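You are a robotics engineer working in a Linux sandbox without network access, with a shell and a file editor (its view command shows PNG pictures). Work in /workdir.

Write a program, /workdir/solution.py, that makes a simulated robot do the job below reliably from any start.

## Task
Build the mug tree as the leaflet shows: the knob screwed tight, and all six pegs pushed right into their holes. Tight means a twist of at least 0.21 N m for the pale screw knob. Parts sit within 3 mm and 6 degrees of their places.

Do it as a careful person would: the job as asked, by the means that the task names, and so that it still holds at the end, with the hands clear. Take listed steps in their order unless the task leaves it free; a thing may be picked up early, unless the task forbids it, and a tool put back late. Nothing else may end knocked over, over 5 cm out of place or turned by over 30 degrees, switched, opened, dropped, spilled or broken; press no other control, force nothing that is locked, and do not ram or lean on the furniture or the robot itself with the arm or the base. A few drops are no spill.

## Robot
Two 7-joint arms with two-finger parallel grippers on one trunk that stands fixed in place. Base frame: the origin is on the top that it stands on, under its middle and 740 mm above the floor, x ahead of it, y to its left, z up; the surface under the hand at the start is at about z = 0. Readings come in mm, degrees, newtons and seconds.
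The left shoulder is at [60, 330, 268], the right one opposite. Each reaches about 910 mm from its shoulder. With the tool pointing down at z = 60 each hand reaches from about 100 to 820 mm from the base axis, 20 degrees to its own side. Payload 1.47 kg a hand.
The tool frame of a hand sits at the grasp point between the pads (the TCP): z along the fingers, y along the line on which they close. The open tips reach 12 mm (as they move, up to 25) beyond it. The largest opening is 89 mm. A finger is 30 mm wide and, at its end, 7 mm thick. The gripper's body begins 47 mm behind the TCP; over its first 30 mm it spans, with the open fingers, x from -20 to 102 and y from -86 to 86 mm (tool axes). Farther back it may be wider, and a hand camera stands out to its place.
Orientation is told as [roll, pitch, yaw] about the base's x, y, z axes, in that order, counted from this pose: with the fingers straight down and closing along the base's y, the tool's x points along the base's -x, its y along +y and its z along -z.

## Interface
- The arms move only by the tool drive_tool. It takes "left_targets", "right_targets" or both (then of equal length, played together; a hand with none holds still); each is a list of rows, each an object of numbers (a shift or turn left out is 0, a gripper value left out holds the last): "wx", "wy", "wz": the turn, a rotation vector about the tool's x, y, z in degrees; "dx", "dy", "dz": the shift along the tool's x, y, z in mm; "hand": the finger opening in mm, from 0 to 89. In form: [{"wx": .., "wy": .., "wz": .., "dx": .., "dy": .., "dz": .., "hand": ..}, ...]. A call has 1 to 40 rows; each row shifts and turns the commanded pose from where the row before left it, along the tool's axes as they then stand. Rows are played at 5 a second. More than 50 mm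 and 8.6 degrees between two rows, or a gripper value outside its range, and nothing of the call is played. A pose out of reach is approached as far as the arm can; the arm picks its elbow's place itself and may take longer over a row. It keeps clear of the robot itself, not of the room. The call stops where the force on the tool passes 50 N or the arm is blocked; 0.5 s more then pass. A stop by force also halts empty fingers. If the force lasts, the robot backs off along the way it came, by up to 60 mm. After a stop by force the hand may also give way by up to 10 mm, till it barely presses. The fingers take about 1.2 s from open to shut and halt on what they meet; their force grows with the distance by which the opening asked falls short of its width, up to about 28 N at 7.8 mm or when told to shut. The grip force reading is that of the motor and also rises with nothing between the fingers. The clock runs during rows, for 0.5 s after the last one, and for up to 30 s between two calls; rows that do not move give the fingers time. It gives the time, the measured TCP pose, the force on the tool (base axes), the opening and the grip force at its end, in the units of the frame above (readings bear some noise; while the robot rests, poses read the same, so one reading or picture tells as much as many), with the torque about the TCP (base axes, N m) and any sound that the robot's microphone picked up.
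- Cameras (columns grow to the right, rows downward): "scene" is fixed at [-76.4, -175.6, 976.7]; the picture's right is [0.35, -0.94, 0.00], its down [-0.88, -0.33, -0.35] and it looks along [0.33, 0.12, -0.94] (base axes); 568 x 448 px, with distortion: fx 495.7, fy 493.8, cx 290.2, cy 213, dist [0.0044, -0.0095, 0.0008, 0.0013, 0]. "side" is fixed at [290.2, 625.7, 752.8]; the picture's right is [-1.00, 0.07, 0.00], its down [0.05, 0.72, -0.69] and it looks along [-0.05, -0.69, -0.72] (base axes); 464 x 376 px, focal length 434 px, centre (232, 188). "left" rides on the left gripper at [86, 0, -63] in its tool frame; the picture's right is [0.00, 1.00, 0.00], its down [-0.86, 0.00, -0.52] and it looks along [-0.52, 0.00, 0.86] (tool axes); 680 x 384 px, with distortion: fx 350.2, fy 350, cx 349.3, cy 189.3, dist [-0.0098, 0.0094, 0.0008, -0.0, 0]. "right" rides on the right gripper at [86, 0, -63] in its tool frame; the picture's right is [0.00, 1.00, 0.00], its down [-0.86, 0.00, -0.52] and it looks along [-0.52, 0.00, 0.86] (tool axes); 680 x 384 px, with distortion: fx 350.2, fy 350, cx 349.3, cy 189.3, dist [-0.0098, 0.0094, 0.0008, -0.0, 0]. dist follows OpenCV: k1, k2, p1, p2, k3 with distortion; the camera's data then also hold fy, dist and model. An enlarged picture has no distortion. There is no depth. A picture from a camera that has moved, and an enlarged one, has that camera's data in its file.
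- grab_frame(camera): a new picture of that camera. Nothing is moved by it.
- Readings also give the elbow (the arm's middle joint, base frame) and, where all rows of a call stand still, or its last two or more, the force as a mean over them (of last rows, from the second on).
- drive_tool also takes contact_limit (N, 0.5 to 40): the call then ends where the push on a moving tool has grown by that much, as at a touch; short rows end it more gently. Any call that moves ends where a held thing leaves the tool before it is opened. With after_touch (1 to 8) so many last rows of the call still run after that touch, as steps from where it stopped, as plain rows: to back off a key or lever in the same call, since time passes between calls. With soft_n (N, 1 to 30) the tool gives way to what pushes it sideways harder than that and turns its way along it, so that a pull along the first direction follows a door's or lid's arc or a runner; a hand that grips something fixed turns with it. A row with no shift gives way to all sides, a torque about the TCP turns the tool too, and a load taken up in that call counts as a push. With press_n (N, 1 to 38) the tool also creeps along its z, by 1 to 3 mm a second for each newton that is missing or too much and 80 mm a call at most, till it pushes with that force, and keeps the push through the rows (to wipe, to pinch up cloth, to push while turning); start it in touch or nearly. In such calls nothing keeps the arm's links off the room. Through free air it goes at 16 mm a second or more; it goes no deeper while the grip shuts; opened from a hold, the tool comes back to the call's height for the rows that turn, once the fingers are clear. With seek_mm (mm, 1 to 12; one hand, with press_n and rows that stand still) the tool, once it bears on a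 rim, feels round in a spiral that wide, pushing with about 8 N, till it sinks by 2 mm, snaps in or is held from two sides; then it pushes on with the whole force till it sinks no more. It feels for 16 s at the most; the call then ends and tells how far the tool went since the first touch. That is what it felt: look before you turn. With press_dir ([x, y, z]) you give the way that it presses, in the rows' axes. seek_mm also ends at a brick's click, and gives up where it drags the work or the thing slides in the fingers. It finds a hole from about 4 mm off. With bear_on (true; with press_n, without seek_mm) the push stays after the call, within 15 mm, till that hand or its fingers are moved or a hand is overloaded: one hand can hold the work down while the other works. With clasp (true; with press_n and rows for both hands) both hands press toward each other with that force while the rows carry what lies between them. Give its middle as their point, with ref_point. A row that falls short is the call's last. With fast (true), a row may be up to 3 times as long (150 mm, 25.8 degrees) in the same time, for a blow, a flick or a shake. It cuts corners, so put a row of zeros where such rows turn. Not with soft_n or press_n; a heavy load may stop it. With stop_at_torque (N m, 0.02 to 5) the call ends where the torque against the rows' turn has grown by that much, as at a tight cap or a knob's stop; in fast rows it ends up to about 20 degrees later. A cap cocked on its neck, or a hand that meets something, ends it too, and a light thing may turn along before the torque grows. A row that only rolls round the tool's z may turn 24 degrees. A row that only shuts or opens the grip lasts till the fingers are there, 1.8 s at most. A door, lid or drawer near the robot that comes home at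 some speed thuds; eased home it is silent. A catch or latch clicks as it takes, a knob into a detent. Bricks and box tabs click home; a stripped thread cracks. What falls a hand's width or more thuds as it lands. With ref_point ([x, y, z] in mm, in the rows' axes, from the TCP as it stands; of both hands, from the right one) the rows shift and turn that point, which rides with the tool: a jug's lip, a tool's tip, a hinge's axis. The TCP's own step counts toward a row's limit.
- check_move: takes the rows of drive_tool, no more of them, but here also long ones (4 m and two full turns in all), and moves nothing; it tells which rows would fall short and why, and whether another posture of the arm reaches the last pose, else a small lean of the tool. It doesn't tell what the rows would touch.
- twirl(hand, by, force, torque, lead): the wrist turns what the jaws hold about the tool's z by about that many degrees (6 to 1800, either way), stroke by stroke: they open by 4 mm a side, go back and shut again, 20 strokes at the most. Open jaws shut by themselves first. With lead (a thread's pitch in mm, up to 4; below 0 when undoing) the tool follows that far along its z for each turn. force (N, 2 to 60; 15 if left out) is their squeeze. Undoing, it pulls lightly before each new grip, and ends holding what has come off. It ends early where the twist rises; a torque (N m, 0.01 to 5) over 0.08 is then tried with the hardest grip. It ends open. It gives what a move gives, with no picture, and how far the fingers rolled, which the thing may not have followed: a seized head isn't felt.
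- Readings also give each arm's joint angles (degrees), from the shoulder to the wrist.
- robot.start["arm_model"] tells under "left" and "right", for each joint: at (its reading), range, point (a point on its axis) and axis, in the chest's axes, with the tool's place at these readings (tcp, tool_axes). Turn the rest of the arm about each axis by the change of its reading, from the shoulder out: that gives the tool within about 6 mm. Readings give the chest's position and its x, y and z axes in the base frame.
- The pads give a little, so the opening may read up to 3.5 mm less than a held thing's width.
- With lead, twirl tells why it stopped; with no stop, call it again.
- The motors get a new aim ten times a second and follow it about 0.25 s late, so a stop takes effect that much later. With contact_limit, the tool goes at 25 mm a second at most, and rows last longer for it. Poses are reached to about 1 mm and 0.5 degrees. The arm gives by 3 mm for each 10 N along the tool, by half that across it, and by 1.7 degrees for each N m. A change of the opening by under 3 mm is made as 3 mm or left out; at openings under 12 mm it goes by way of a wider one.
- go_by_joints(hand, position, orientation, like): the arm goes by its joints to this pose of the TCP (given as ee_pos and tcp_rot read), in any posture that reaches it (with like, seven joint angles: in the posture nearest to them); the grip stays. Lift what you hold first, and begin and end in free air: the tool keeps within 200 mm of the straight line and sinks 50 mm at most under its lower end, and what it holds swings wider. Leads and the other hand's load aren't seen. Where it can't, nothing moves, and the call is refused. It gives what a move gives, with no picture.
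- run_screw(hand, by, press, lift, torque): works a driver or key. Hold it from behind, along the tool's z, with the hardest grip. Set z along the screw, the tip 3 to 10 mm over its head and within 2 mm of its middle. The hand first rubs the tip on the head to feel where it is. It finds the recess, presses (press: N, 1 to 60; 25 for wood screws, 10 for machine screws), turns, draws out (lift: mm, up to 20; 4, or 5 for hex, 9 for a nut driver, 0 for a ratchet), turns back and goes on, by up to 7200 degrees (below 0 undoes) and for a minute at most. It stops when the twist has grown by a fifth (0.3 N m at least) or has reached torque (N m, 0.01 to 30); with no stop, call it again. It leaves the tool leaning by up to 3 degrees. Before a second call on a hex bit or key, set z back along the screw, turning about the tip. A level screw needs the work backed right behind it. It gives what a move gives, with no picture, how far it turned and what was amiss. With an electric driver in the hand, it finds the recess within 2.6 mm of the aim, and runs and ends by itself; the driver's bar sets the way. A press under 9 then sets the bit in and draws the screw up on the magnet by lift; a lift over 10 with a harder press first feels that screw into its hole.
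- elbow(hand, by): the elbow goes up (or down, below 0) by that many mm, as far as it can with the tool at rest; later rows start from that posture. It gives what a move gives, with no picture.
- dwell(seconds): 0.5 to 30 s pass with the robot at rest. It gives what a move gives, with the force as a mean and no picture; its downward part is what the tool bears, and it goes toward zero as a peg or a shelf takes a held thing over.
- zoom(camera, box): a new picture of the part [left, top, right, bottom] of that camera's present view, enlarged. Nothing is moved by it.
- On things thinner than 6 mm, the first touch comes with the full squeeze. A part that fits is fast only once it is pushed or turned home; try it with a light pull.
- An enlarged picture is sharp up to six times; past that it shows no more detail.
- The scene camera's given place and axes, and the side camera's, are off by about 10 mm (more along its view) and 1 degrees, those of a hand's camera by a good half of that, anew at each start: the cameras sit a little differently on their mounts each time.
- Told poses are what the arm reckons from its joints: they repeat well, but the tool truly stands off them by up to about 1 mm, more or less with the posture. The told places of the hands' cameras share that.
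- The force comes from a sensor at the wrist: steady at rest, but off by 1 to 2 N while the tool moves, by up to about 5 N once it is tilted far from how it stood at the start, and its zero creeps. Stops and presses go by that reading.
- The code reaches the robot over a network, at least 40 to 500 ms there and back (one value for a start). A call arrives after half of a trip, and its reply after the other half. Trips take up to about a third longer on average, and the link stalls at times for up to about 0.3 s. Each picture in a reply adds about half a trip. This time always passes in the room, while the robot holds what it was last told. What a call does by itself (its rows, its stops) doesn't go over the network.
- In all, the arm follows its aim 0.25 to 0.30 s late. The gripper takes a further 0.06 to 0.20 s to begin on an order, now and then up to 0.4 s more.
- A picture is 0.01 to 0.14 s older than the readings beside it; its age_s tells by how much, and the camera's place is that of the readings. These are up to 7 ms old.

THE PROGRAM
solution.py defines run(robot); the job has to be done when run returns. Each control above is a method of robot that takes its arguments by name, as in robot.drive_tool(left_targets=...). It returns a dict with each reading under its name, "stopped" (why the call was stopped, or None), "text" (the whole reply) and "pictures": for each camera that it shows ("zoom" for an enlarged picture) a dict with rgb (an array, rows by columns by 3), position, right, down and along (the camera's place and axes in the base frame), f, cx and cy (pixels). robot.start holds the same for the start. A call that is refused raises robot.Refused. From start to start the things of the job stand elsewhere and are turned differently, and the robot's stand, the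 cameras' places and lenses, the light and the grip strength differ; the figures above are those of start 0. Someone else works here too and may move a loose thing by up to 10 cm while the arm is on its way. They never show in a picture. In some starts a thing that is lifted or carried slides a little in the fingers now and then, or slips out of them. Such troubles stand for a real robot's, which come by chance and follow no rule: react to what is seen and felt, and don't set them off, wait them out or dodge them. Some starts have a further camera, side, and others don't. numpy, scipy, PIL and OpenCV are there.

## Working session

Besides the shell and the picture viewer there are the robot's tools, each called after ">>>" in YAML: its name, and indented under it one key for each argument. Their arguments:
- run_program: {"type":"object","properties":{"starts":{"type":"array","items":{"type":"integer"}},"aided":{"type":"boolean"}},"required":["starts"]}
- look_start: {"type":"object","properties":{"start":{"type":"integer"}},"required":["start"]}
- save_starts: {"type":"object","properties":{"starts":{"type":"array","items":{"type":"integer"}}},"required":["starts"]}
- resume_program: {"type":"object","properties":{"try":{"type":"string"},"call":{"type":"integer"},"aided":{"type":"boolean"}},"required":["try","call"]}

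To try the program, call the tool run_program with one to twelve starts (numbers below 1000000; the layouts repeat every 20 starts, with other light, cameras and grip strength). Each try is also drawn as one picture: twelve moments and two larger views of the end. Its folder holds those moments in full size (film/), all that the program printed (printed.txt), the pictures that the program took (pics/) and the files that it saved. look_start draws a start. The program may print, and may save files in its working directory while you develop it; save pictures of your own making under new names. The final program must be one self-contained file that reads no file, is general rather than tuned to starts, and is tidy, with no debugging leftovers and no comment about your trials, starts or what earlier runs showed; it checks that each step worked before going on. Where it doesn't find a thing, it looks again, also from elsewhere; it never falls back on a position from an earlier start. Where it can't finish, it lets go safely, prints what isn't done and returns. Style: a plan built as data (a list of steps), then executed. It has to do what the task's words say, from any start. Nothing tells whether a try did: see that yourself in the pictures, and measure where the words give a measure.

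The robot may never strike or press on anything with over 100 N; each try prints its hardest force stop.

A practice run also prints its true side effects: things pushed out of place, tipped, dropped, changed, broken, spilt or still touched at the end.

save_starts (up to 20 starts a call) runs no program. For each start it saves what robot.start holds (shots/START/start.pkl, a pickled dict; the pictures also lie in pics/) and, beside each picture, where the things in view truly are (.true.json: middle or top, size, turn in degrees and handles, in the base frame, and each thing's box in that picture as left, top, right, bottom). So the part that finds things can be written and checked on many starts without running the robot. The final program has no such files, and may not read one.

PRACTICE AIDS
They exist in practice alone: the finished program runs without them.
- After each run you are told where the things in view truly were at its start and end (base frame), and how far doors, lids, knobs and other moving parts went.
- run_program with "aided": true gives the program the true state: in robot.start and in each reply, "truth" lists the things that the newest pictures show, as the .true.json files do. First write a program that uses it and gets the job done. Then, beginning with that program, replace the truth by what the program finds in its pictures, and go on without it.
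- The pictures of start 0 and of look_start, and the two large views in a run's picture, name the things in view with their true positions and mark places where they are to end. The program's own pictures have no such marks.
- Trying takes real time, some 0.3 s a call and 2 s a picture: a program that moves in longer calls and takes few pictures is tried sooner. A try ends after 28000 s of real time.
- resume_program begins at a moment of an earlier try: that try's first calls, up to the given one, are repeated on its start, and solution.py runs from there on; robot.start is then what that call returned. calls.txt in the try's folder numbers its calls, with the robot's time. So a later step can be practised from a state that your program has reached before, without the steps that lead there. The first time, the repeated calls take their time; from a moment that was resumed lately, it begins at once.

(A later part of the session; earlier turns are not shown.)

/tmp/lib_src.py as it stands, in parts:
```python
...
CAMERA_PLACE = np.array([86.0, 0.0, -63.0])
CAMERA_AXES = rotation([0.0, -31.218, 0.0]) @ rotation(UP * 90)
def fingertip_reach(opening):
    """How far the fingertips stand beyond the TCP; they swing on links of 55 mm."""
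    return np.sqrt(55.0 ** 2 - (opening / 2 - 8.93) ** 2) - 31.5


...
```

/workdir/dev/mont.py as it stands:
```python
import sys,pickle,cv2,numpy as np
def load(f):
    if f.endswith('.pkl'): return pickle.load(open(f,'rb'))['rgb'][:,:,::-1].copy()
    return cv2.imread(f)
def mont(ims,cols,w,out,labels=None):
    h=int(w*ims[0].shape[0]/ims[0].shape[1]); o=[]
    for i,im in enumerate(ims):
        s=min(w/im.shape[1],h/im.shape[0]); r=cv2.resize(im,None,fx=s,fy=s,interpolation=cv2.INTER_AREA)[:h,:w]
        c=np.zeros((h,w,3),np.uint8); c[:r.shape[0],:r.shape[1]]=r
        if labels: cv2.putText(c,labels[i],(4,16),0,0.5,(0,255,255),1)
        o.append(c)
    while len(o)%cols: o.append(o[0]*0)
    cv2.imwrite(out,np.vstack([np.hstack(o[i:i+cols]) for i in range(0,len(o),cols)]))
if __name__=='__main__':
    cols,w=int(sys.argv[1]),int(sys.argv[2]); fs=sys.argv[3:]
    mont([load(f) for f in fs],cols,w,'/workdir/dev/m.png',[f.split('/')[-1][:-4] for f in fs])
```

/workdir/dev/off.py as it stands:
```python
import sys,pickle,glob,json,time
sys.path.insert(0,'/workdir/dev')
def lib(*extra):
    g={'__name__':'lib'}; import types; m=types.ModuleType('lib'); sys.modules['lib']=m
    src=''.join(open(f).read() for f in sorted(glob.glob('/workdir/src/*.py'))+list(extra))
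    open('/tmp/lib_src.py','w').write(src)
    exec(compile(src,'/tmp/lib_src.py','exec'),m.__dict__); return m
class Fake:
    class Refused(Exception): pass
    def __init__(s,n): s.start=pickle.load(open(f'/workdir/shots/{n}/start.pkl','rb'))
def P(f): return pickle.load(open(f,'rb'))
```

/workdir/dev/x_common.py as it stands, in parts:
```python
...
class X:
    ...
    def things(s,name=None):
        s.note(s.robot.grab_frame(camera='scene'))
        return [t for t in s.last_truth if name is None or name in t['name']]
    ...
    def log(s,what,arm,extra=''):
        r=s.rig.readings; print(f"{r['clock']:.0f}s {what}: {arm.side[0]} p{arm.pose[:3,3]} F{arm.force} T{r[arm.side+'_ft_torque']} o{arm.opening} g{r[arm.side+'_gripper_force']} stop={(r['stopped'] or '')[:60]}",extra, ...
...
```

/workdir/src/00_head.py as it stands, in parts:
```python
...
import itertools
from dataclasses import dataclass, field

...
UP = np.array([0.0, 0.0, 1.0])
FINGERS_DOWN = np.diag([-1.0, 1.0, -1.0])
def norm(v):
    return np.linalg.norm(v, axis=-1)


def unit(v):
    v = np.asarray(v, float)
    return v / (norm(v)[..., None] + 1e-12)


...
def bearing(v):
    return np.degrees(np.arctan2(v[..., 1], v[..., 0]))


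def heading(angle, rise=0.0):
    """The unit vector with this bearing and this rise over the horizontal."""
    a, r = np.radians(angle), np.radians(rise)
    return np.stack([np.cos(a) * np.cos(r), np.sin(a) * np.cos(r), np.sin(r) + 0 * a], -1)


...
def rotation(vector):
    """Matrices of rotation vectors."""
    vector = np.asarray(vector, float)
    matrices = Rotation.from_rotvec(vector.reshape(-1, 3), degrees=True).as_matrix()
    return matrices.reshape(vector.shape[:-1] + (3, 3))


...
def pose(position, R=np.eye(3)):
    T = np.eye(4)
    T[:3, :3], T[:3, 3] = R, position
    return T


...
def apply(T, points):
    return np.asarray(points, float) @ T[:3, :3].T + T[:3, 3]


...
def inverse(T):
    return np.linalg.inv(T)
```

```bash
cd /workdir && cat > src/20_vision.py <<'EOF'


# ---------------------------------------------------------------- shapes

def perpendicular(points, tangents, outward, eye):
    """Normals of the planes through the eye and these pieces of edge, pointing outward."""
    normals = unit(np.cross(tangents, points - eye))
    return normals * np.where(np.sum(normals * outward, -1) < 0, -1, 1)[:, None]


@dataclass
class Edges:
    """Points on edges, with the normals of the planes in which the eye sees them."""
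    points: np.ndarray
    normals: np.ndarray

    def __add__(self, other):
        return Edges(np.r_[self.points, other.points], np.r_[self.normals, other.normals])

    def __getitem__(self, which):
        return Edges(self.points[which], self.normals[which])

    def moved(self, T):
        return Edges(apply(T, self.points), self.normals @ T[:3, :3].T)


class Turned:
    """A part turned on a lathe. Its frame is at the middle of its underside, z along its axis."""

    def __init__(self, name, colour, profile, bore=0.0, holes=False):
        self.name, self.colour, self.bore, self.holes = name, colour, bore, holes
        self.profile = np.array(profile, float)
        self.radius, self.height = self.profile.max(0)
        self.middle = UP * self.height / 2

    def rings(self, count=24):
        around = heading(np.linspace(0, 360, count, endpoint=False))
        return self.profile[:, None, :1] * around + self.profile[:, None, 1:] * UP

    def outline(self, eye):
        """Where the line of sight grazes the part, seen from a point in its frame."""
        closed = np.r_[[[0, self.profile[0, 1]]], self.profile, [[0, self.profile[-1, 1]]]]
        steps = np.diff(closed, axis=0)
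        faces = unit(steps[:, ::-1] * [1, -1])
        distance, towards = max(norm(eye[:2]), 1e-6), bearing(eye)
        level = np.sum(faces * (closed[:-1] - [0, eye[2]]), 1)
        spacing = max(1.5, self.radius / 14)
        points, tangents, outward = [], [], []
        for start, step, (out, up), offset in zip(closed, steps, faces, level):
            if abs(offset) < abs(out) * distance:
                count = int(norm(step) / spacing + 0.7)
                r, z = (start + (np.arange(count)[:, None] + 0.5) / max(count, 1) * step).T
                for side in (-1, 1):
                    way = heading(towards + side * np.degrees(np.arccos(offset / (out * distance))))
                    points.append(r[:, None] * way + z[:, None] * UP)
                    tangents.append(np.tile(step[0] * way + step[1] * UP, (count, 1)))
                    outward.append(np.tile(out * way + up * UP, (count, 1)))
        for k, (r, z) in enumerate(self.profile):
            if steps[k, 0] * steps[k + 1, 1] > steps[k, 1] * steps[k + 1, 0]:
                angles = np.linspace(0, 360, int(2 * np.pi * r / spacing) + 1, endpoint=False)
                facing = faces[k:k + 2, :1] * distance * np.cos(np.radians(angles - towards)) - level[k:k + 2, None]
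                ways = heading(angles[facing[0] * facing[1] < 0])
                out, up = faces[k] + faces[k + 1]
                points.append(r * ways + z * UP)
                tangents.append(np.cross(UP, ways))
                outward.append(out * ways + up * UP)
        points, tangents, outward = map(np.concatenate, (points, tangents, outward))
        return Edges(points, perpendicular(points, tangents, outward, eye))

    def marks(self, eye, bore=True, holes=True):
        """The rims of the bore and of the peg holes that face the eye."""
        around = heading(np.arange(0, 360, 15.0))
        rims = []
        if bore and self.bore and abs(unit(eye - self.middle)[2]) > 0.5:
            rims.append(self.bore * around + UP * self.height * (eye[2] > 0))
        for angle in HOLE_BEARINGS if holes and self.holes else ():
            mouth, axis = hole(angle)
            if unit(eye - mouth) @ heading(angle) > 0.25:
                rims.append(hole_rim(angle, around))
        edges = Edges(np.empty((0, 3)), np.empty((0, 3)))
        for rim in rims:
            edges += Edges(rim, perpendicular(rim, np.roll(rim, 1, 0) - np.roll(rim, -1, 0), rim - rim.mean(0), eye))
        return edges

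    def balls(self):
        """Balls that cover the part."""
        radius = min(self.radius, self.height / 2)
        heights = np.linspace(0.8 * radius, self.height - 0.8 * radius, int(self.height / radius / 1.5) + 1)
        return np.array([(0, 0, z, self.radius + 1) for z in heights])


def hole(angle):
    """The mouth of a hub's peg hole and its axis, pointing out."""
    return heading(angle) * HUB.radius + UP * HOLE_HEIGHT, heading(angle, HOLE_RISE)


def hole_rim(angle, around):
    """Points where the hole meets the hub's wall, or nearer to or farther from its axis as `around` is scaled."""
    side, up = around[:, :1] * HOLE_RADIUS, around[:, 1:2] * HOLE_RADIUS
    out = np.sqrt(HUB.radius ** 2 - side ** 2)
    rise = np.radians(HOLE_RISE)
    z = HOLE_HEIGHT + up / np.cos(rise) + (out - HUB.radius) * np.tan(rise)
    return out * heading(angle) + side * heading(angle + 90) + z * UP


HOLE_BEARINGS, HOLE_HEIGHT, HOLE_RISE, HOLE_RADIUS = (0.0, 120.0, 240.0), 30.5, 40.0, 5.1
HUB = Turned("hub", "pale", [(24, 0), (28.4, 4), (29, 7), (29, 41), (28, 44), (23.5, 50)], 4.6, True)
SPACER = Turned("spacer", "red", [(17, 0), (18, 2), (18, 5), (14, 9), (17.5, 20), (17.5, 32), (14, 43), (18, 47),
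                                  (18, 50), (17, 52)], 4.6)
COLLAR = Turned("collar", "red", [(13.5, 0), (18.3, 7), (18.3, 13), (13.5, 20)], 4.6)
KNOB = Turned("knob", "pale", [(12, 0), (13.5, 2), (13.5, 7), (9, 11), (9, 13), (14.5, 20), (15.5, 26), (14, 32),
                               (8, 40), (2, 47), (0.5, 48)])
PEG = Turned("peg", "dark", [(5, 0), (5, 27), (7.5, 30), (7.5, 33), (6, 35), (7.5, 44), (7, 54), (5.5, 76), (8, 82),
                             (8.5, 86), (7, 91), (3, 94), (0.5, 95)])
DISC = Turned("foot", "red", [(80, 0), (80, 11), (72, 18)])
FOOT = Turned("foot", "red", [(80, 0), (80, 11), (72, 18), (58, 21), (32, 24), (22, 30), (14.5, 40), (23.5, 58),
                              (21.5, 73), (14, 85), (20.5, 94), (20, 98)])
ROD = Turned("rod", "steel", [(4, 98), (4, 279.8), (2.8, 281)])


# ---------------------------------------------------------------- pictures

TONE_WEIGHTS = np.float32([3.0, 3.0, 1.0])


def soft_step(value, width):
    return 0.5 + 0.5 * np.tanh(value / width / 2)


def finger_blocks(opening):
    """The corners of boxes that cover the fingers and their links, in the tool frame."""
    half, tip = opening / 2, fingertip_reach(opening)
    boxes = [((-15, 15), (half, half + 7.3), (tip - 46, tip)), ((-8, 8), (half, half + 14.5), (tip - 60, tip - 17)),
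             ((-20, 20), (half + 4, half + 40), (tip - 62, tip - 38))]
    return [np.array(list(itertools.product(*box))) * [1, side, 1] for box in boxes for side in (-1, 1)]


class View:
    """A picture without its distortion, as tones: log red/green, log green/blue and log brightness."""

    def __init__(self, picture, frame, table=0.0, tool=None, opening=None):
        self.frame, self.table, self.tool, self.opening = frame, table, tool, opening
        self.focal = np.array([picture["f"], picture.get("fy", picture["f"])])
        self.centre = np.array([picture["cx"], picture["cy"]])
        rgb = np.ascontiguousarray(picture["rgb"])
        if "dist" in picture:
            lens = np.r_[np.c_[np.diag(self.focal), self.centre], [[0, 0, 1]]]
            rgb = cv2.undistort(rgb, lens, np.array(picture["dist"]))
        light = np.log(cv2.GaussianBlur(rgb.astype(np.float32), (0, 0), 0.7) + 6)
        self.tones = np.dstack([light[..., 0] - light[..., 1], light[..., 1] - light[..., 2], light.mean(2)])
        self.size = np.array(rgb.shape[1::-1])

    @property
    def eye(self):
        return self.frame[:3, 3]

    def depth(self, points):
        return (points - self.eye) @ self.frame[:3, 2]

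    def project(self, points):
        local = (np.asarray(points) - self.eye) @ self.frame[:3, :3]
        return local[..., :2] / np.maximum(local[..., 2:], 1.0) * self.focal + self.centre

    def on_plane(self, pixels, z=0.0):
        rays = np.concatenate([(pixels - self.centre) / self.focal, np.ones(pixels.shape[:-1] + (1,))], -1)
        rays = rays @ self.frame[:3, :3].T
        return self.eye + rays * (z - self.eye[2]) / np.minimum(rays[..., 2:], -1e-6)

    def sample(self, image, pixels):
        """An image's values at any array of pixels; zero outside it."""
        flat = np.clip(pixels.reshape(-1, 2), -9, 9000).astype(np.float32)
        grid = np.resize(flat, (len(flat) // 256 + 1, 256, 2))
        values = cv2.remap(image, grid, None, cv2.INTER_LINEAR)
        return values.reshape((-1,) + image.shape[2:])[:len(flat)].reshape(pixels.shape[:-1] + image.shape[2:])

    def paint(self, mask, points):
        """Marks what the convex hull of these points covers."""
        if (self.depth(points) > 3).all():
            corners = cv2.convexHull(np.clip(self.project(points), -9000, 9000).astype(np.float32))
            cv2.fillConvexPoly(mask, np.round(corners * 8).astype(np.int32), 1.0, shift=3)

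    def silhouette(self, shape, frame):
        mask = np.zeros(self.size[::-1], np.float32)
        rings = apply(frame, shape.rings())
        for lower, upper in zip(rings, rings[1:]):
            self.paint(mask, np.r_[lower, upper])
        return mask

    @cached_property
    def clear(self):
        """Where the picture shows the room and not the hand's own fingers."""
        hidden = np.ones(self.size[::-1], np.float32)
        hidden[3:-3, 3:-3] = 0
        for block in finger_blocks(self.opening) if self.tool is not None else ():
            self.paint(hidden, apply(self.tool, block))
        return 1 - cv2.dilate(hidden, np.ones((int(self.focal[0] / 120) * 2 + 1,) * 2))

    @cached_property
    def colours(self):
        """How much each pixel looks like each material."""
        red, yellow, bright = np.moveaxis(self.tones - np.float32(self.table), -1, 0)
        small = cv2.resize(np.clip(bright * 60 + 128, 0, 255).astype(np.uint8), None, fx=0.25, fy=0.25)
        around = (cv2.resize(cv2.medianBlur(small, 31), self.size).astype(np.float32) - 128) / 60
        reddish = soft_step(red - 0.07 - 0.35 * np.maximum(yellow, 0.1), 0.02)
        return {"red": reddish,
                "pale": soft_step(yellow + 0.05 * np.clip(bright, -1, 1) - 0.115, 0.02) * (1 - reddish),
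                "dark": soft_step(np.maximum(around, -0.4) - bright - 0.27, 0.05) * soft_step(red + 0.06, 0.02),
                "paper": soft_step(-red - yellow - 0.12, 0.025) * soft_step(bright, 0.08)}

    def normals(self, edges):
        return unit((edges.normals @ self.frame[:3, :3])[:, :2] / self.focal)

    def contrast(self, edges, offsets):
        """How sharply the tones change at these distances (mm) outward of each edge point."""
        scale = self.focal[0] / self.depth(edges.points)[:, None, None]
        normals = self.normals(edges)[:, None]
        pixels = self.project(edges.points)[:, None] + normals * offsets[:, None] * scale
        step = np.maximum(1.0, 0.6 * (offsets[1] - offsets[0]) * scale) * normals
        along = np.clip(0.5 * scale, 0.7, 3.0) * normals[..., ::-1] * [1, -1]
        change = sum(self.sample(self.tones, pixels + k * along + step) - self.sample(self.tones, pixels + k * along - step)
                     for k in (-1, 0, 1)) / 3
        inside = ((pixels > 3) & (pixels < self.size - 4)).all(-1)
        return norm(change * TONE_WEIGHTS) * inside

    def find_edges(self, edges, reach):
        """The pixel of the sharpest edge within reach (mm) of each point, and how clear it is (0 to 1)."""
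        scale = self.focal[0] / self.depth(edges.points)
        reach = max(reach, 2.0 / np.median(scale))
        offsets = np.linspace(-reach, reach, 25)
        contrast = self.contrast(edges, offsets)
        peaks = (contrast[:, 1:-1] >= contrast[:, :-2]) & (contrast[:, 1:-1] >= contrast[:, 2:])
        best = 1 + np.argmax(contrast[:, 1:-1] * peaks * (1 - 0.6 * (offsets[1:-1] / reach) ** 2), 1)
        rows = np.arange(len(best))
        before, peak, after = (contrast[rows, best + k] for k in (-1, 0, 1))
        fraction = np.clip((after - before) / (2 * (2 * peak - before - after) + 1e-6), -0.5, 0.5)
        distance = (offsets[best] + fraction * (offsets[1] - offsets[0])) * scale
        pixels = self.project(edges.points) + self.normals(edges) * distance[:, None]
        return pixels, np.clip((peak - 0.04) / 0.14, 0, 1) * peaks[rows, best - 1]


# ---------------------------------------------------------------- finding and measuring things

@dataclass(eq=False)
class Thing:
    """A part and its frame."""
    shape: Turned
    frame: np.ndarray

    @property
    def place(self):
        return self.frame[:3, 3]

    @property
    def axis(self):
        return self.frame[:3, 2]

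    @property
    def middle(self):
        return apply(self.frame, self.shape.middle)

    @property
    def yaw(self):
        return bearing(self.frame[:3, 0])

    def moved(self, T):
        return Thing(self.shape, T @ self.frame)

    def balls(self):
        balls = self.shape.balls()
        return np.c_[apply(self.frame, balls[:, :3]), balls[:, 3]]


def visible_edges(view, things, hiding=(), bore=True, holes=True):
    """The edges of these things that no finger and no other thing hides."""
    everything = [*things, *hiding]
    masks = [view.silhouette(thing.shape, thing.frame) for thing in everything]
    found = Edges(np.empty((0, 3)), np.empty((0, 3)))
    for thing, own in zip(things, masks):
        eye = apply(inverse(thing.frame), view.eye)
        outline = thing.shape.outline(eye).moved(thing.frame)
        margin = np.maximum(1.5, 0.4 * view.focal[0] / np.maximum(view.depth(outline.points), 10))[:, None]
        edges = outline[view.sample(own, view.project(outline.points) + margin * view.normals(outline)) < 0.5]
        edges += thing.shape.marks(eye, bore, holes).moved(thing.frame)
        pixels = view.project(edges.points)
        shown = (view.sample(view.clear, pixels) > 0.9) & (view.depth(edges.points) > 20)
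        for other, mask in zip(everything, masks):
            if other is not thing:
                covered = view.sample(cv2.dilate(mask, np.ones((5, 5))), pixels) > 0.1
                shown &= ~(covered & in_front(other, edges.points, view.eye))
        found += edges[shown]
    return found


def in_front(thing, points, eye):
    """Whether the thing, where it covers these points in a picture, is the nearer."""
    start, ends = apply(inverse(thing.frame), eye), apply(inverse(thing.frame), points)
    samples = ends[:, None] + unit(start - ends)[:, None] * np.arange(0.0, 320.0, 3.0)[:, None]
    r, z = thing.shape.profile.T
    inside = norm(samples[..., :2]) < np.interp(samples[..., 2], z, r, left=-9, right=-9) + 1.5
    return inside.any(1)


@dataclass
class Fit:
    """A motion that brings things to where pictures show them, and the share of their edges that then agree."""
    motion: np.ndarray
    agreement: float
    count: int


def fit(views, things, spread, about=None, hiding=(), reach=4.0, **marks):
    """Moves things as one body till their edges meet those in the pictures.

    `spread` tells how far they may be off: shifts along and turns round the axes of the frame `about`.
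    """
    about = pose(things[0].middle) if about is None else about
    spread, state = np.array(spread, float), np.zeros(6)
    free = np.flatnonzero(spread)

    def motion(values):
        return about @ pose(values[:3], rotation(values[3:])) @ inverse(about)

    def edges_now():
        moved = [thing.moved(motion(state)) for thing in things]
        pairs = [(view, visible_edges(view, moved, hiding, **marks)) for view in views]
        return [(view, edges) for view, edges in pairs if len(edges.points)]

    state[:3] = best_shift(edges_now(), about[:3, :3], spread[:3], reach)
    agreement, count = 0.0, 0
    for window in (min(reach, 3.0), 2.0, 1.2, 0.8):
        seen = [(view, apply(inverse(motion(state)), edges.points), view.normals(edges), *view.find_edges(edges, window))
                for view, edges in edges_now()]
        if not seen:
            break
        clearness = np.concatenate([item[4] for item in seen])
        pixel = np.concatenate([view.depth(points) / view.focal[0] for view, points, *_ in seen])

        def misses(values):
            return pixel * np.concatenate([np.sum((view.project(apply(motion(values), points)) - pixels) * normals, 1)
                                           for view, points, normals, pixels, _ in seen])

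        noise = 0.08 + 0.35 * pixel
        J = np.array([misses(state + 0.01 * np.eye(6)[k]) - misses(state) for k in free]).T / 0.01
        for _ in range(6):
            miss = misses(state)
            weight = 0.25 * clearness / (1 + (miss / (noise + window / 8)) ** 2) ** 2 / noise ** 2
            state[free] -= np.linalg.solve(J.T @ (weight[:, None] * J) + np.diag(spread[free] ** -2.0),
                                           J.T @ (weight * miss) + state[free] / spread[free] ** 2)
        agreement = float(np.mean((np.abs(misses(state)) < 0.3 + pixel) * np.minimum(2 * clearness, 1)))
        count = len(pixel)
    return Fit(motion(state), agreement, count)


def best_shift(seen, axes, spread, reach):
    """The shift, up to reach, that lays the most edge points on edges."""
    steps = np.linspace(-reach, reach, 2 * int(min(reach / 0.7, 12)) + 1)
    grid = np.array(list(itertools.product(*[steps[np.abs(steps) <= 3 * s + 1e-6] for s in spread])))
    votes = -0.5 * np.sum((grid / np.maximum(spread, 1e-6)) ** 2, 1)
    offsets = np.linspace(-1.8 * reach, 1.8 * reach, 2 * len(steps) + 9)
    for view, edges in seen:
        edges = edges[::len(edges.points) // 120 + 1]
        strength = np.minimum(view.contrast(edges, offsets) / 0.3, 1)
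        index = np.round((grid @ axes.T @ edges.normals.T - offsets[0]) / (offsets[1] - offsets[0])).astype(int)
        votes += strength[np.arange(len(strength)), np.clip(index, 0, len(offsets) - 1)].sum(1)
    return grid[np.argmax(votes)]


def likeness(view, shape, R, places):
    """How well a picture shows the shape, turned by R, at each place (0 to 1), and how much of it is in sight."""
    sight = unit(places + R @ shape.middle - view.eye)
    right = unit(np.cross(sight, view.frame[:3, 1]))
    ways = heading(np.arange(0, 360, 22.5))
    ways = ways[:, :1] * right[:, None] + ways[:, 1:2] * np.cross(sight, right)[:, None]
    local = ways @ R
    r, z = shape.profile[np.argmax(np.stack([norm(local[..., :2]), local[..., 2]], -1) @ shape.profile.T, -1)].T
    rim = (r.T[..., None] * unit(local * [1, 1, 0]) + z.T[..., None] * UP) @ R.T + places[:, None]
    margin = max(3.0, shape.radius / 14)
    core = 0.5 * (rim + (places + R @ shape.middle)[:, None])
    inner, outer, core = view.project(rim - margin * ways), view.project(rim + margin * ways), view.project(core)
    own = view.colours[shape.colour]
    shown = view.sample(view.clear, inner) * view.sample(view.clear, outer)
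    score = view.sample(own, inner) * (0.4 + 0.6 * view.sample(own, core))
    score *= np.clip(1 - view.sample(own, outer) - view.sample(view.colours["paper"], outer), 0, 1)
    return (score * shown).sum(1) / (shown.sum(1) + 1e-6), shown.mean(1)
EOF
sed -i 's/^from dataclasses import dataclass, field/from dataclasses import dataclass, field\nfrom functools import cached_property/' src/00_head.py
cat > /tmp/t5.py <<'EOF'
import sys; sys.path.insert(0,'/workdir/dev')
from off import *
lib(); from lib import *
from mont import mont
def tool(p):
    s,c=p['state'],p['cam']; return pose(s[c+'_ee_pos'],Rotation.from_euler('xyz',s[c+'_tcp_rot'],degrees=True).as_matrix()@FINGERS_DOWN)
ims=[]
for run,names in (('010_start20',['sv1L','sv2R']),('010_start24',['sv1L','sv0R']),('010_start26',['sv2L','sv0R']),('010_start31',['sv1L','sv0R']),('010_start33',['sv2L','sv2R']),('010_start34',['sv1L','sv0R'])):
  for n in names:
    p=P(f'runs/{run}/{n}.pkl'); T=tool(p); v=View(p,T@pose(CAMERA_PLACE,CAMERA_AXES),0,T,p['state'][p['cam']+'_opening'])
    x,y=np.meshgrid(np.arange(120,440,8),np.arange(-300,400,8)); px=v.project(np.stack([x,y,0*x],-1)).reshape(-1,2)
    v.table=np.median(v.sample(v.tones,px)[v.sample(v.clear,px)>.9],0); c=v.colours
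    im=np.dstack([c['dark']+.4*c['paper'],c['pale']+.4*c['paper'],c['red']+.4*c['paper']])*(.3+.7*v.clear[...,None])+.15*(1-v.clear[...,None])
    ims.append(np.clip(im*255,0,255).astype(np.uint8))
mont(ims,3,620,'dev/m.png')
EOF
python3 /tmp/t5.py
```

```text
(no output)
```

```bash
cd /workdir && ls -la . src dev runs && wc -l src/*.py
```

```text
.:
total 68
drwxr-xr-x  9 agent agent  4096 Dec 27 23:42 .
drwxr-xr-x 22 root  root   4096 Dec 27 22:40 ..
drwxr-xr-x  2 agent agent  4096 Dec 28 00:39 __pycache__
drwxr-xr-x  2 agent agent  4096 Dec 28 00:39 dev
drwxr-xr-x  2 agent agent  4096 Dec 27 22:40 pics
drwxr-xr-x 18 agent agent  4096 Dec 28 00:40 runs
drwxr-xr-x 22 agent agent  4096 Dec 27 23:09 shots
-rw-r--r--  1 agent agent 27670 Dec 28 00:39 solution.py
drwxr-xr-x  2 agent agent  4096 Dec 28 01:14 src
drwxr-xr-x  3 agent agent  4096 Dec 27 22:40 start0

dev:
total 11688
drwxr-xr-x 2 agent agent    4096 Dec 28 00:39 .
drwxr-xr-x 9 agent agent    4096 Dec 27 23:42 ..
-rw-r--r-- 1 agent agent 1289487 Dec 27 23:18 a.png
-rw-r--r-- 1 agent agent 2110727 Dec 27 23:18 b.png
-rw-r--r-- 1 agent agent    2106 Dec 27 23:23 ba0.py
-rw-r--r-- 1 agent agent    2012 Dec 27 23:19 base.py
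-rwxr-xr-x 1 agent agent     163 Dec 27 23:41 build.sh
-rw-r--r-- 1 agent agent    1545 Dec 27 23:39 col.py
-rw-r--r-- 1 agent agent    3744 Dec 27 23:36 fcal.py
-rw-r--r-- 1 agent agent    2239 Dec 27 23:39 kin.py
-rw-r--r-- 1 agent agent  228874 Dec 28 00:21 layouts.png
-rw-r--r-- 1 agent agent 2520235 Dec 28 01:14 m.png
-rw-r--r-- 1 agent agent     857 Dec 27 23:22 mont.py
-rw-r--r-- 1 agent agent     553 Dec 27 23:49 off.py
-rw-r--r-- 1 agent agent    1684 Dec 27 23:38 rect.py
-rw-r--r-- 1 agent agent 2846141 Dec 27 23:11 scenes0.png
-rw-r--r-- 1 agent agent 2842795 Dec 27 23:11 scenes1.png
-rw-r--r-- 1 agent agent     867 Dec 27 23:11 summ.py
-rw-r--r-- 1 agent agent   26950 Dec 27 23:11 summ.txt
-rw-r--r-- 1 agent agent    4302 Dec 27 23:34 tcal.py
-rw-r--r-- 1 agent agent    2953 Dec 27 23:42 x1.py
-rw-r--r-- 1 agent agent    3205 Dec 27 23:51 x2.py
-rw-r--r-- 1 agent agent     984 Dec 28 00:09 x3.py
-rw-r--r-- 1 agent agent     778 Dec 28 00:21 x4.py
-rw-r--r-- 1 agent agent    3359 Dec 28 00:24 x5.py
-rw-r--r-- 1 agent agent    2410 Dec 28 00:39 x6.py
-rw-r--r-- 1 agent agent    4841 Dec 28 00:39 x_common.py

runs:
total 72
drwxr-xr-x 18 agent agent 4096 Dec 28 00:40 .
drwxr-xr-x  9 agent agent 4096 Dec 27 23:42 ..
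drwxr-xr-x  4 agent agent 4096 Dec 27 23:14 002_start0
drwxr-xr-x  4 agent agent 4096 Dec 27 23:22 003_start0
drwxr-xr-x  4 agent agent 4096 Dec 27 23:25 004_start0
drwxr-xr-x  4 agent agent 4096 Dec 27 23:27 005_start0
drwxr-xr-x  4 agent agent 4096 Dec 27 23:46 006_start1
drwxr-xr-x  4 agent agent 4096 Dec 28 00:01 007_start1
drwxr-xr-x  4 agent agent 4096 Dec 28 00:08 008_start1
drwxr-xr-x  4 agent agent 4096 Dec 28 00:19 009_start1
drwxr-xr-x  4 agent agent 4096 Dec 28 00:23 010_start20
drwxr-xr-x  4 agent agent 4096 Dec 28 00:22 010_start24
drwxr-xr-x  4 agent agent 4096 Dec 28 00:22 010_start26
drwxr-xr-x  4 agent agent 4096 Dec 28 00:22 010_start31
drwxr-xr-x  4 agent agent 4096 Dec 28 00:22 010_start33
drwxr-xr-x  4 agent agent 4096 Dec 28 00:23 010_start34
drwxr-xr-x  4 agent agent 4096 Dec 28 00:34 011_start1
drwxr-xr-x  4 agent agent 4096 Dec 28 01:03 012_start1

src:
total 52
drwxr-xr-x 2 agent agent  4096 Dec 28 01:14 .
drwxr-xr-x 9 agent agent  4096 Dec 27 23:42 ..
-rw-r--r-- 1 agent agent  2888 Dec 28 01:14 00_head.py
-rw-r--r-- 1 agent agent 10133 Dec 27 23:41 10_arm.py
-rw-r--r-- 1 agent agent 19376 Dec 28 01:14 20_vision.py
-rw-r--r-- 1 agent agent  7436 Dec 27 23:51 30_room.py
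  108 src/00_head.py
  225 src/10_arm.py
  384 src/20_vision.py
  134 src/30_room.py
  851 total
```

```bash
cd /workdir && cat src/00_head.py src/10_arm.py
```

```text
"""Builds the mug tree: hub, spacer, hub, collar and knob on the rod, then six pegs.

Lengths are in mm, angles in degrees, poses are 4 x 4 matrices in the base frame.
"""
import itertools
from dataclasses import dataclass, field
from functools import cached_property

import cv2
import numpy as np
from scipy.optimize import least_squares, minimize
from scipy.spatial.transform import Rotation


class Trouble(Exception):
    """A step did not go as planned."""


# ---------------------------------------------------------------- geometry

UP = np.array([0.0, 0.0, 1.0])
FINGERS_DOWN = np.diag([-1.0, 1.0, -1.0])


def norm(v):
    return np.linalg.norm(v, axis=-1)


def unit(v):
    v = np.asarray(v, float)
    return v / (norm(v)[..., None] + 1e-12)


def wrap(angle, period=360.0):
    return (angle + period / 2) % period - period / 2


def bearing(v):
    return np.degrees(np.arctan2(v[..., 1], v[..., 0]))


def heading(angle, rise=0.0):
    """The unit vector with this bearing and this rise over the horizontal."""
    a, r = np.radians(angle), np.radians(rise)
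    return np.stack([np.cos(a) * np.cos(r), np.sin(a) * np.cos(r), np.sin(r) + 0 * a], -1)


def angle_between(a, b):
    return np.degrees(np.arccos(np.clip(np.sum(unit(a) * unit(b), -1), -1, 1)))


def rotation(vector):
    """Matrices of rotation vectors."""
    vector = np.asarray(vector, float)
    matrices = Rotation.from_rotvec(vector.reshape(-1, 3), degrees=True).as_matrix()
    return matrices.reshape(vector.shape[:-1] + (3, 3))


def rotation_vector(R):
    return Rotation.from_matrix(R.reshape(-1, 3, 3)).as_rotvec(degrees=True).reshape(R.shape[:-2] + (3,))


def swing(a, b):
    """The least rotation that takes direction a to direction b."""
    return rotation(unit(np.cross(a, b) + 1e-9 * across(a)) * angle_between(a, b))


def across(v):
    """A unit vector at right angles to v, level where that is defined."""
    side = np.cross(UP, unit(v))
    return unit(side) if norm(side) > 1e-3 else np.array([0.0, 1.0, 0.0])


def attitude(yaw, lean=0.0):
    """Fingers down, leaning with the camera's side low (lean > 0), then turned by yaw."""
    return rotation(UP * yaw) @ rotation([0.0, -lean, 0.0]) @ FINGERS_DOWN


def pose(position, R=np.eye(3)):
    T = np.eye(4)
    T[:3, :3], T[:3, 3] = R, position
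    return T


def pose_with(point, at, R):
    """The pose of orientation R that has the tool's `point` at `at`."""
    return pose(np.asarray(at, float) - R @ np.asarray(point, float), R)


def apply(T, points):
    return np.asarray(points, float) @ T[:3, :3].T + T[:3, 3]


def shifted(T, shift):
    return pose(T[:3, 3] + shift, T[:3, :3])


def backed(T, distance):
    return shifted(T, -distance * T[:3, 2])


def turned(R, centre):
    """The motion that rotates by R about a point."""
    return pose(centre - R @ centre, R)


def inverse(T):
    return np.linalg.inv(T)


# ---------------------------------------------------------------- arms

ROW_SHIFT, ROW_TURN, ROWS_A_CALL = 45.0, 8.0, 40
WIDE_OPEN = 89.0
CAMERA_PLACE = np.array([86.0, 0.0, -63.0])
CAMERA_AXES = rotation([0.0, -31.218, 0.0]) @ rotation(UP * 90)


def fingertip_reach(opening):
    """How far the fingertips stand beyond the TCP; they swing on links of 55 mm."""
    return np.sqrt(55.0 ** 2 - (opening / 2 - 8.93) ** 2) - 31.5


def hand_balls(opening):
    """Balls (x, y, z, radius in the tool frame) that cover a hand."""
    half, tip = opening / 2, fingertip_reach(opening)
    balls = [(86, 0, -63, 24), (52, 0, -78, 14), (0, 0, -68, 21), (0, 0, -140, 44), (0, 0, -185, 48), (0, 0, -245, 58)]
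    for s in (-1, 1):
        balls += [(x, s * (half + 3.5), tip - 4, 4.5) for x in (-11, 0, 11)]
        balls += [(x, s * (half + 6), tip - 21, 8) for x in (-7, 7)]
        balls += [(0, s * (half + 12), tip - 40, 15), (0, s * (half + 25), tip - 60, 17),
                  (0, s * 32, -68, 21), (0, s * 18, -103, 37)]
    return np.array(balls, float)


def line(start, goal, count):
    """Poses along the straight way from start to goal, without the start."""
    s = np.arange(1, count + 1)[:, None] / count
    path = np.tile(np.eye(4), (count, 1, 1))
    path[:, :3, 3] = start[:3, 3] + s * (goal[:3, 3] - start[:3, 3])
    path[:, :3, :3] = rotation(s * rotation_vector(goal[:3, :3] @ start[:3, :3].T)) @ start[:3, :3]
    return path


def lengths(start, path):
    """The shift and the turn of each step of a path."""
    before = np.concatenate([start[None], path[:-1]])
    turn = rotation_vector(path[:, :3, :3] @ before[:, :3, :3].transpose(0, 2, 1))
    return norm(path[:, :3, 3] - before[:, :3, 3]), norm(turn)


def resample(start, path, step=ROW_SHIFT, turn=ROW_TURN):
    """The same way in steps of at most this size, with a gentle start and end."""
    shifts, turns = lengths(start, path)
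    run = np.r_[0, np.cumsum(np.maximum(shifts / step, turns / turn) + 1e-9)]
    ease = min(0.3, run[-1] / 2) if run[-1] * step > 30 else 0.0
    marks = np.linspace(ease, run[-1] - ease, int(np.ceil(run[-1] - 2 * ease)) + 1)
    marks = np.r_[marks, run[-1]] if ease else marks[1:]
    poses = np.concatenate([start[None], path])
    index = np.clip(np.searchsorted(run, marks) - 1, 0, len(path) - 1)
    s = ((marks - run[index]) / (run[index + 1] - run[index]))[:, None]
    a, b = poses[index], poses[index + 1]
    out = a.copy()
    out[:, :3, 3] += s * (b[:, :3, 3] - a[:, :3, 3])
    out[:, :3, :3] = rotation(s * rotation_vector(b[:, :3, :3] @ a[:, :3, :3].transpose(0, 2, 1))) @ a[:, :3, :3]
    return out


def rows_for(start, path, opening=None):
    """A path as rows of drive_tool."""
    rows = []
    for before, after in zip([start, *path], path):
        step = inverse(before) @ after
        values = np.r_[step[:3, 3], rotation_vector(step[:3, :3])]
        rows.append({key: round(float(v), 4) for key, v in zip(("dx", "dy", "dz", "wx", "wy", "wz"), values)})
        if opening is not None:
            rows[-1]["hand"] = float(opening)
    return rows


class Linkage:
    """The joints of one arm. Works on many postures at once."""

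    def __init__(self, start, side):
        model = start["arm_model"][side]
        chest = pose(start["chest position"], np.array(start["chest axes"]).T)
        self.zero = np.array(model["at"])
        self.low, self.high = np.array(model["range"]).T
        self.points = apply(chest, model["point"])
        self.axes = unit(np.array(model["axis"]) @ chest[:3, :3].T)
        self.tool = chest @ pose(model["tcp"], np.array(model["tool_axes"]).T)
        self.shoulder = self.points[1]
        self.skew = np.cross(np.eye(3), self.axes[:, None])

    def forward(self, joints):
        """The tool's poses, and a point on each joint's axis and its direction."""
        angle = np.radians(joints - self.zero)[..., None, None]
        turns = np.eye(3) + np.sin(angle) * self.skew + (1 - np.cos(angle)) * (self.skew @ self.skew)
        R, t = np.tile(np.eye(3), (len(joints), 1, 1)), np.zeros((len(joints), 3))
        points, axes = np.empty((2, len(joints), 7, 3))
        for i in range(7):
            points[:, i], axes[:, i] = R @ self.points[i] + t, R @ self.axes[i]
            R = R @ turns[:, i]
            t = points[:, i] - R @ self.points[i]
        T = np.tile(np.eye(4), (len(joints), 1, 1))
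        T[:, :3, :3], T[:, :3, 3] = R @ self.tool[:3, :3], R @ self.tool[:3, 3] + t
        return T, points, axes

    def follow(self, joints, paths):
        """The postures along paths, by least joint motion as the robot does it, and how far each falls short."""
        joints = np.broadcast_to(joints, (len(paths), 7)).astype(float)
        postures, short = [], []
        for goal in paths.transpose(1, 0, 2, 3):
            for _ in range(3):
                T, points, axes = self.forward(joints)
                turn = np.radians(rotation_vector(goal[:, :3, :3] @ T[:, :3, :3].transpose(0, 2, 1)))
                error = np.c_[(goal[:, :3, 3] - T[:, :3, 3]) / 300, turn]
                J = np.concatenate([np.cross(axes, T[:, None, :3, 3] - points) / 300, axes], -1)
                step = J @ np.linalg.solve(J.transpose(0, 2, 1) @ J + 1e-4 * np.eye(6), error[..., None])
                joints = np.clip(joints + np.clip(np.degrees(step[..., 0]), -25, 25), self.low, self.high)
            postures.append(joints)
            short.append(300 * norm(error))
        return np.stack(postures, 1), np.stack(short, 1)

    def balls(self, joints):
        """Balls that cover the wrist, the forearm and (the last four) the upper arm."""
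        _, points, axes = self.forward(joints)
        wrist, elbow = points[:, 5], points[:, 3]
        back = axes[:, 4] * np.sign(np.sum(axes[:, 4] * (elbow - wrist), -1))[:, None]
        centres = [wrist + back * d for d in (0, 70, 140, 210, 280)]
        centres += [self.shoulder + (elbow - self.shoulder) * s for s in (1.0, 0.66, 0.33, 0.0)]
        radii = np.broadcast_to([64, 60, 56, 54, 58, 72, 62, 66, 72], (len(joints), 9))
        return np.concatenate([np.stack(centres, 1), radii[..., None]], -1)


class Arm:
    """One arm: its readings, the pose it was last told to take, and its moves."""

    def __init__(self, rig, side):
        self.rig, self.side = rig, side
        self.linkage = Linkage(rig.robot.start, side)
        self.aim = self.pose
        self.load = None

    def reading(self, name):
        return np.array(self.rig.readings[f"{self.side}_{name}"], float)

    @property
    def pose(self):
        R = Rotation.from_euler("xyz", self.reading("tcp_rot"), degrees=True).as_matrix()
        return pose(self.reading("ee_pos"), R @ FINGERS_DOWN)

    @property
    def joints(self):
        return self.reading("joint angles")

    @property
    def opening(self):
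        return float(self.reading("opening"))

    @property
    def force(self):
        return self.reading("contact_force")

    def balls(self):
        """Balls that cover the arm, the hand and its load as they stand."""
        hand = np.concatenate([hand_balls(self.opening)] + ([self.load.balls()] if self.load else []))
        return np.r_[np.c_[apply(self.pose, hand[:, :3]), hand[:, 3]], self.linkage.balls(self.joints[None])[0]]

    def call(self, control, **arguments):
        """A control that leaves the tool at a place of its own choice."""
        reply = self.rig.call(control, **arguments)
        self.aim = self.pose
        return reply

    def follow(self, path, opening=None, **options):
        """Drives along poses. Returns why the robot stopped short, or None."""
        for first in range(0, len(path), ROWS_A_CALL):
            part = path[first:first + ROWS_A_CALL]
            reply = self.rig.call("drive_tool", **{f"{self.side}_targets": rows_for(self.aim, part, opening)}, **options)
            shift, turn = lengths(self.pose, part[-1:])
            on_course = shift[0] < 3 and turn[0] < 1.5 and not reply["stopped"]
            self.aim = part[-1] if on_course else self.pose
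            if reply["stopped"]:
                return reply["stopped"]
        return None

    def move(self, goal, step=ROW_SHIFT, opening=None, **options):
        return self.follow(resample(self.aim, goal[None], step), opening, **options)

    def set_fingers(self, opening):
        self.follow(self.aim[None], opening)
        return self.opening

    def can_follow(self, path):
        """Asks the robot itself, which knows its own body best."""
        rows = rows_for(self.aim, resample(self.aim, path, 150, 25)[:ROWS_A_CALL])
        try:
            return "would fall short" not in self.rig.robot.check_move(**{f"{self.side}_targets": rows})["text"]
        except self.rig.robot.Refused:
            return True


class Rig:
    """The robot with its newest readings."""

    def __init__(self, robot):
        self.robot = robot
        self.readings = dict(robot.start)
        self.arms = [Arm(self, side) for side in ("left", "right")]

    def call(self, control, **arguments):
        reply = getattr(self.robot, control)(**arguments)
        self.readings.update(reply)
        return reply

    def other(self, arm):
        return self.arms[arm is self.arms[0]]

    def follow_together(self, paths, opening=None):
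        """Drives both arms at once, each along its own poses."""
        count = max(len(path) for path in paths)
        paths = [np.concatenate([path] + [path[-1:]] * (count - len(path))) for path in paths]
        for first in range(0, count, ROWS_A_CALL):
            parts = [path[first:first + ROWS_A_CALL] for path in paths]
            reply = self.call("drive_tool", **{f"{arm.side}_targets": rows_for(arm.aim, part, opening)
                                               for arm, part in zip(self.arms, parts)})
            for arm, part in zip(self.arms, parts):
                on_course = norm(arm.pose[:3, 3] - part[-1][:3, 3]) < 3 and not reply["stopped"]
                arm.aim = part[-1] if on_course else arm.pose
            if reply["stopped"]:
                return reply["stopped"]
        return None
```

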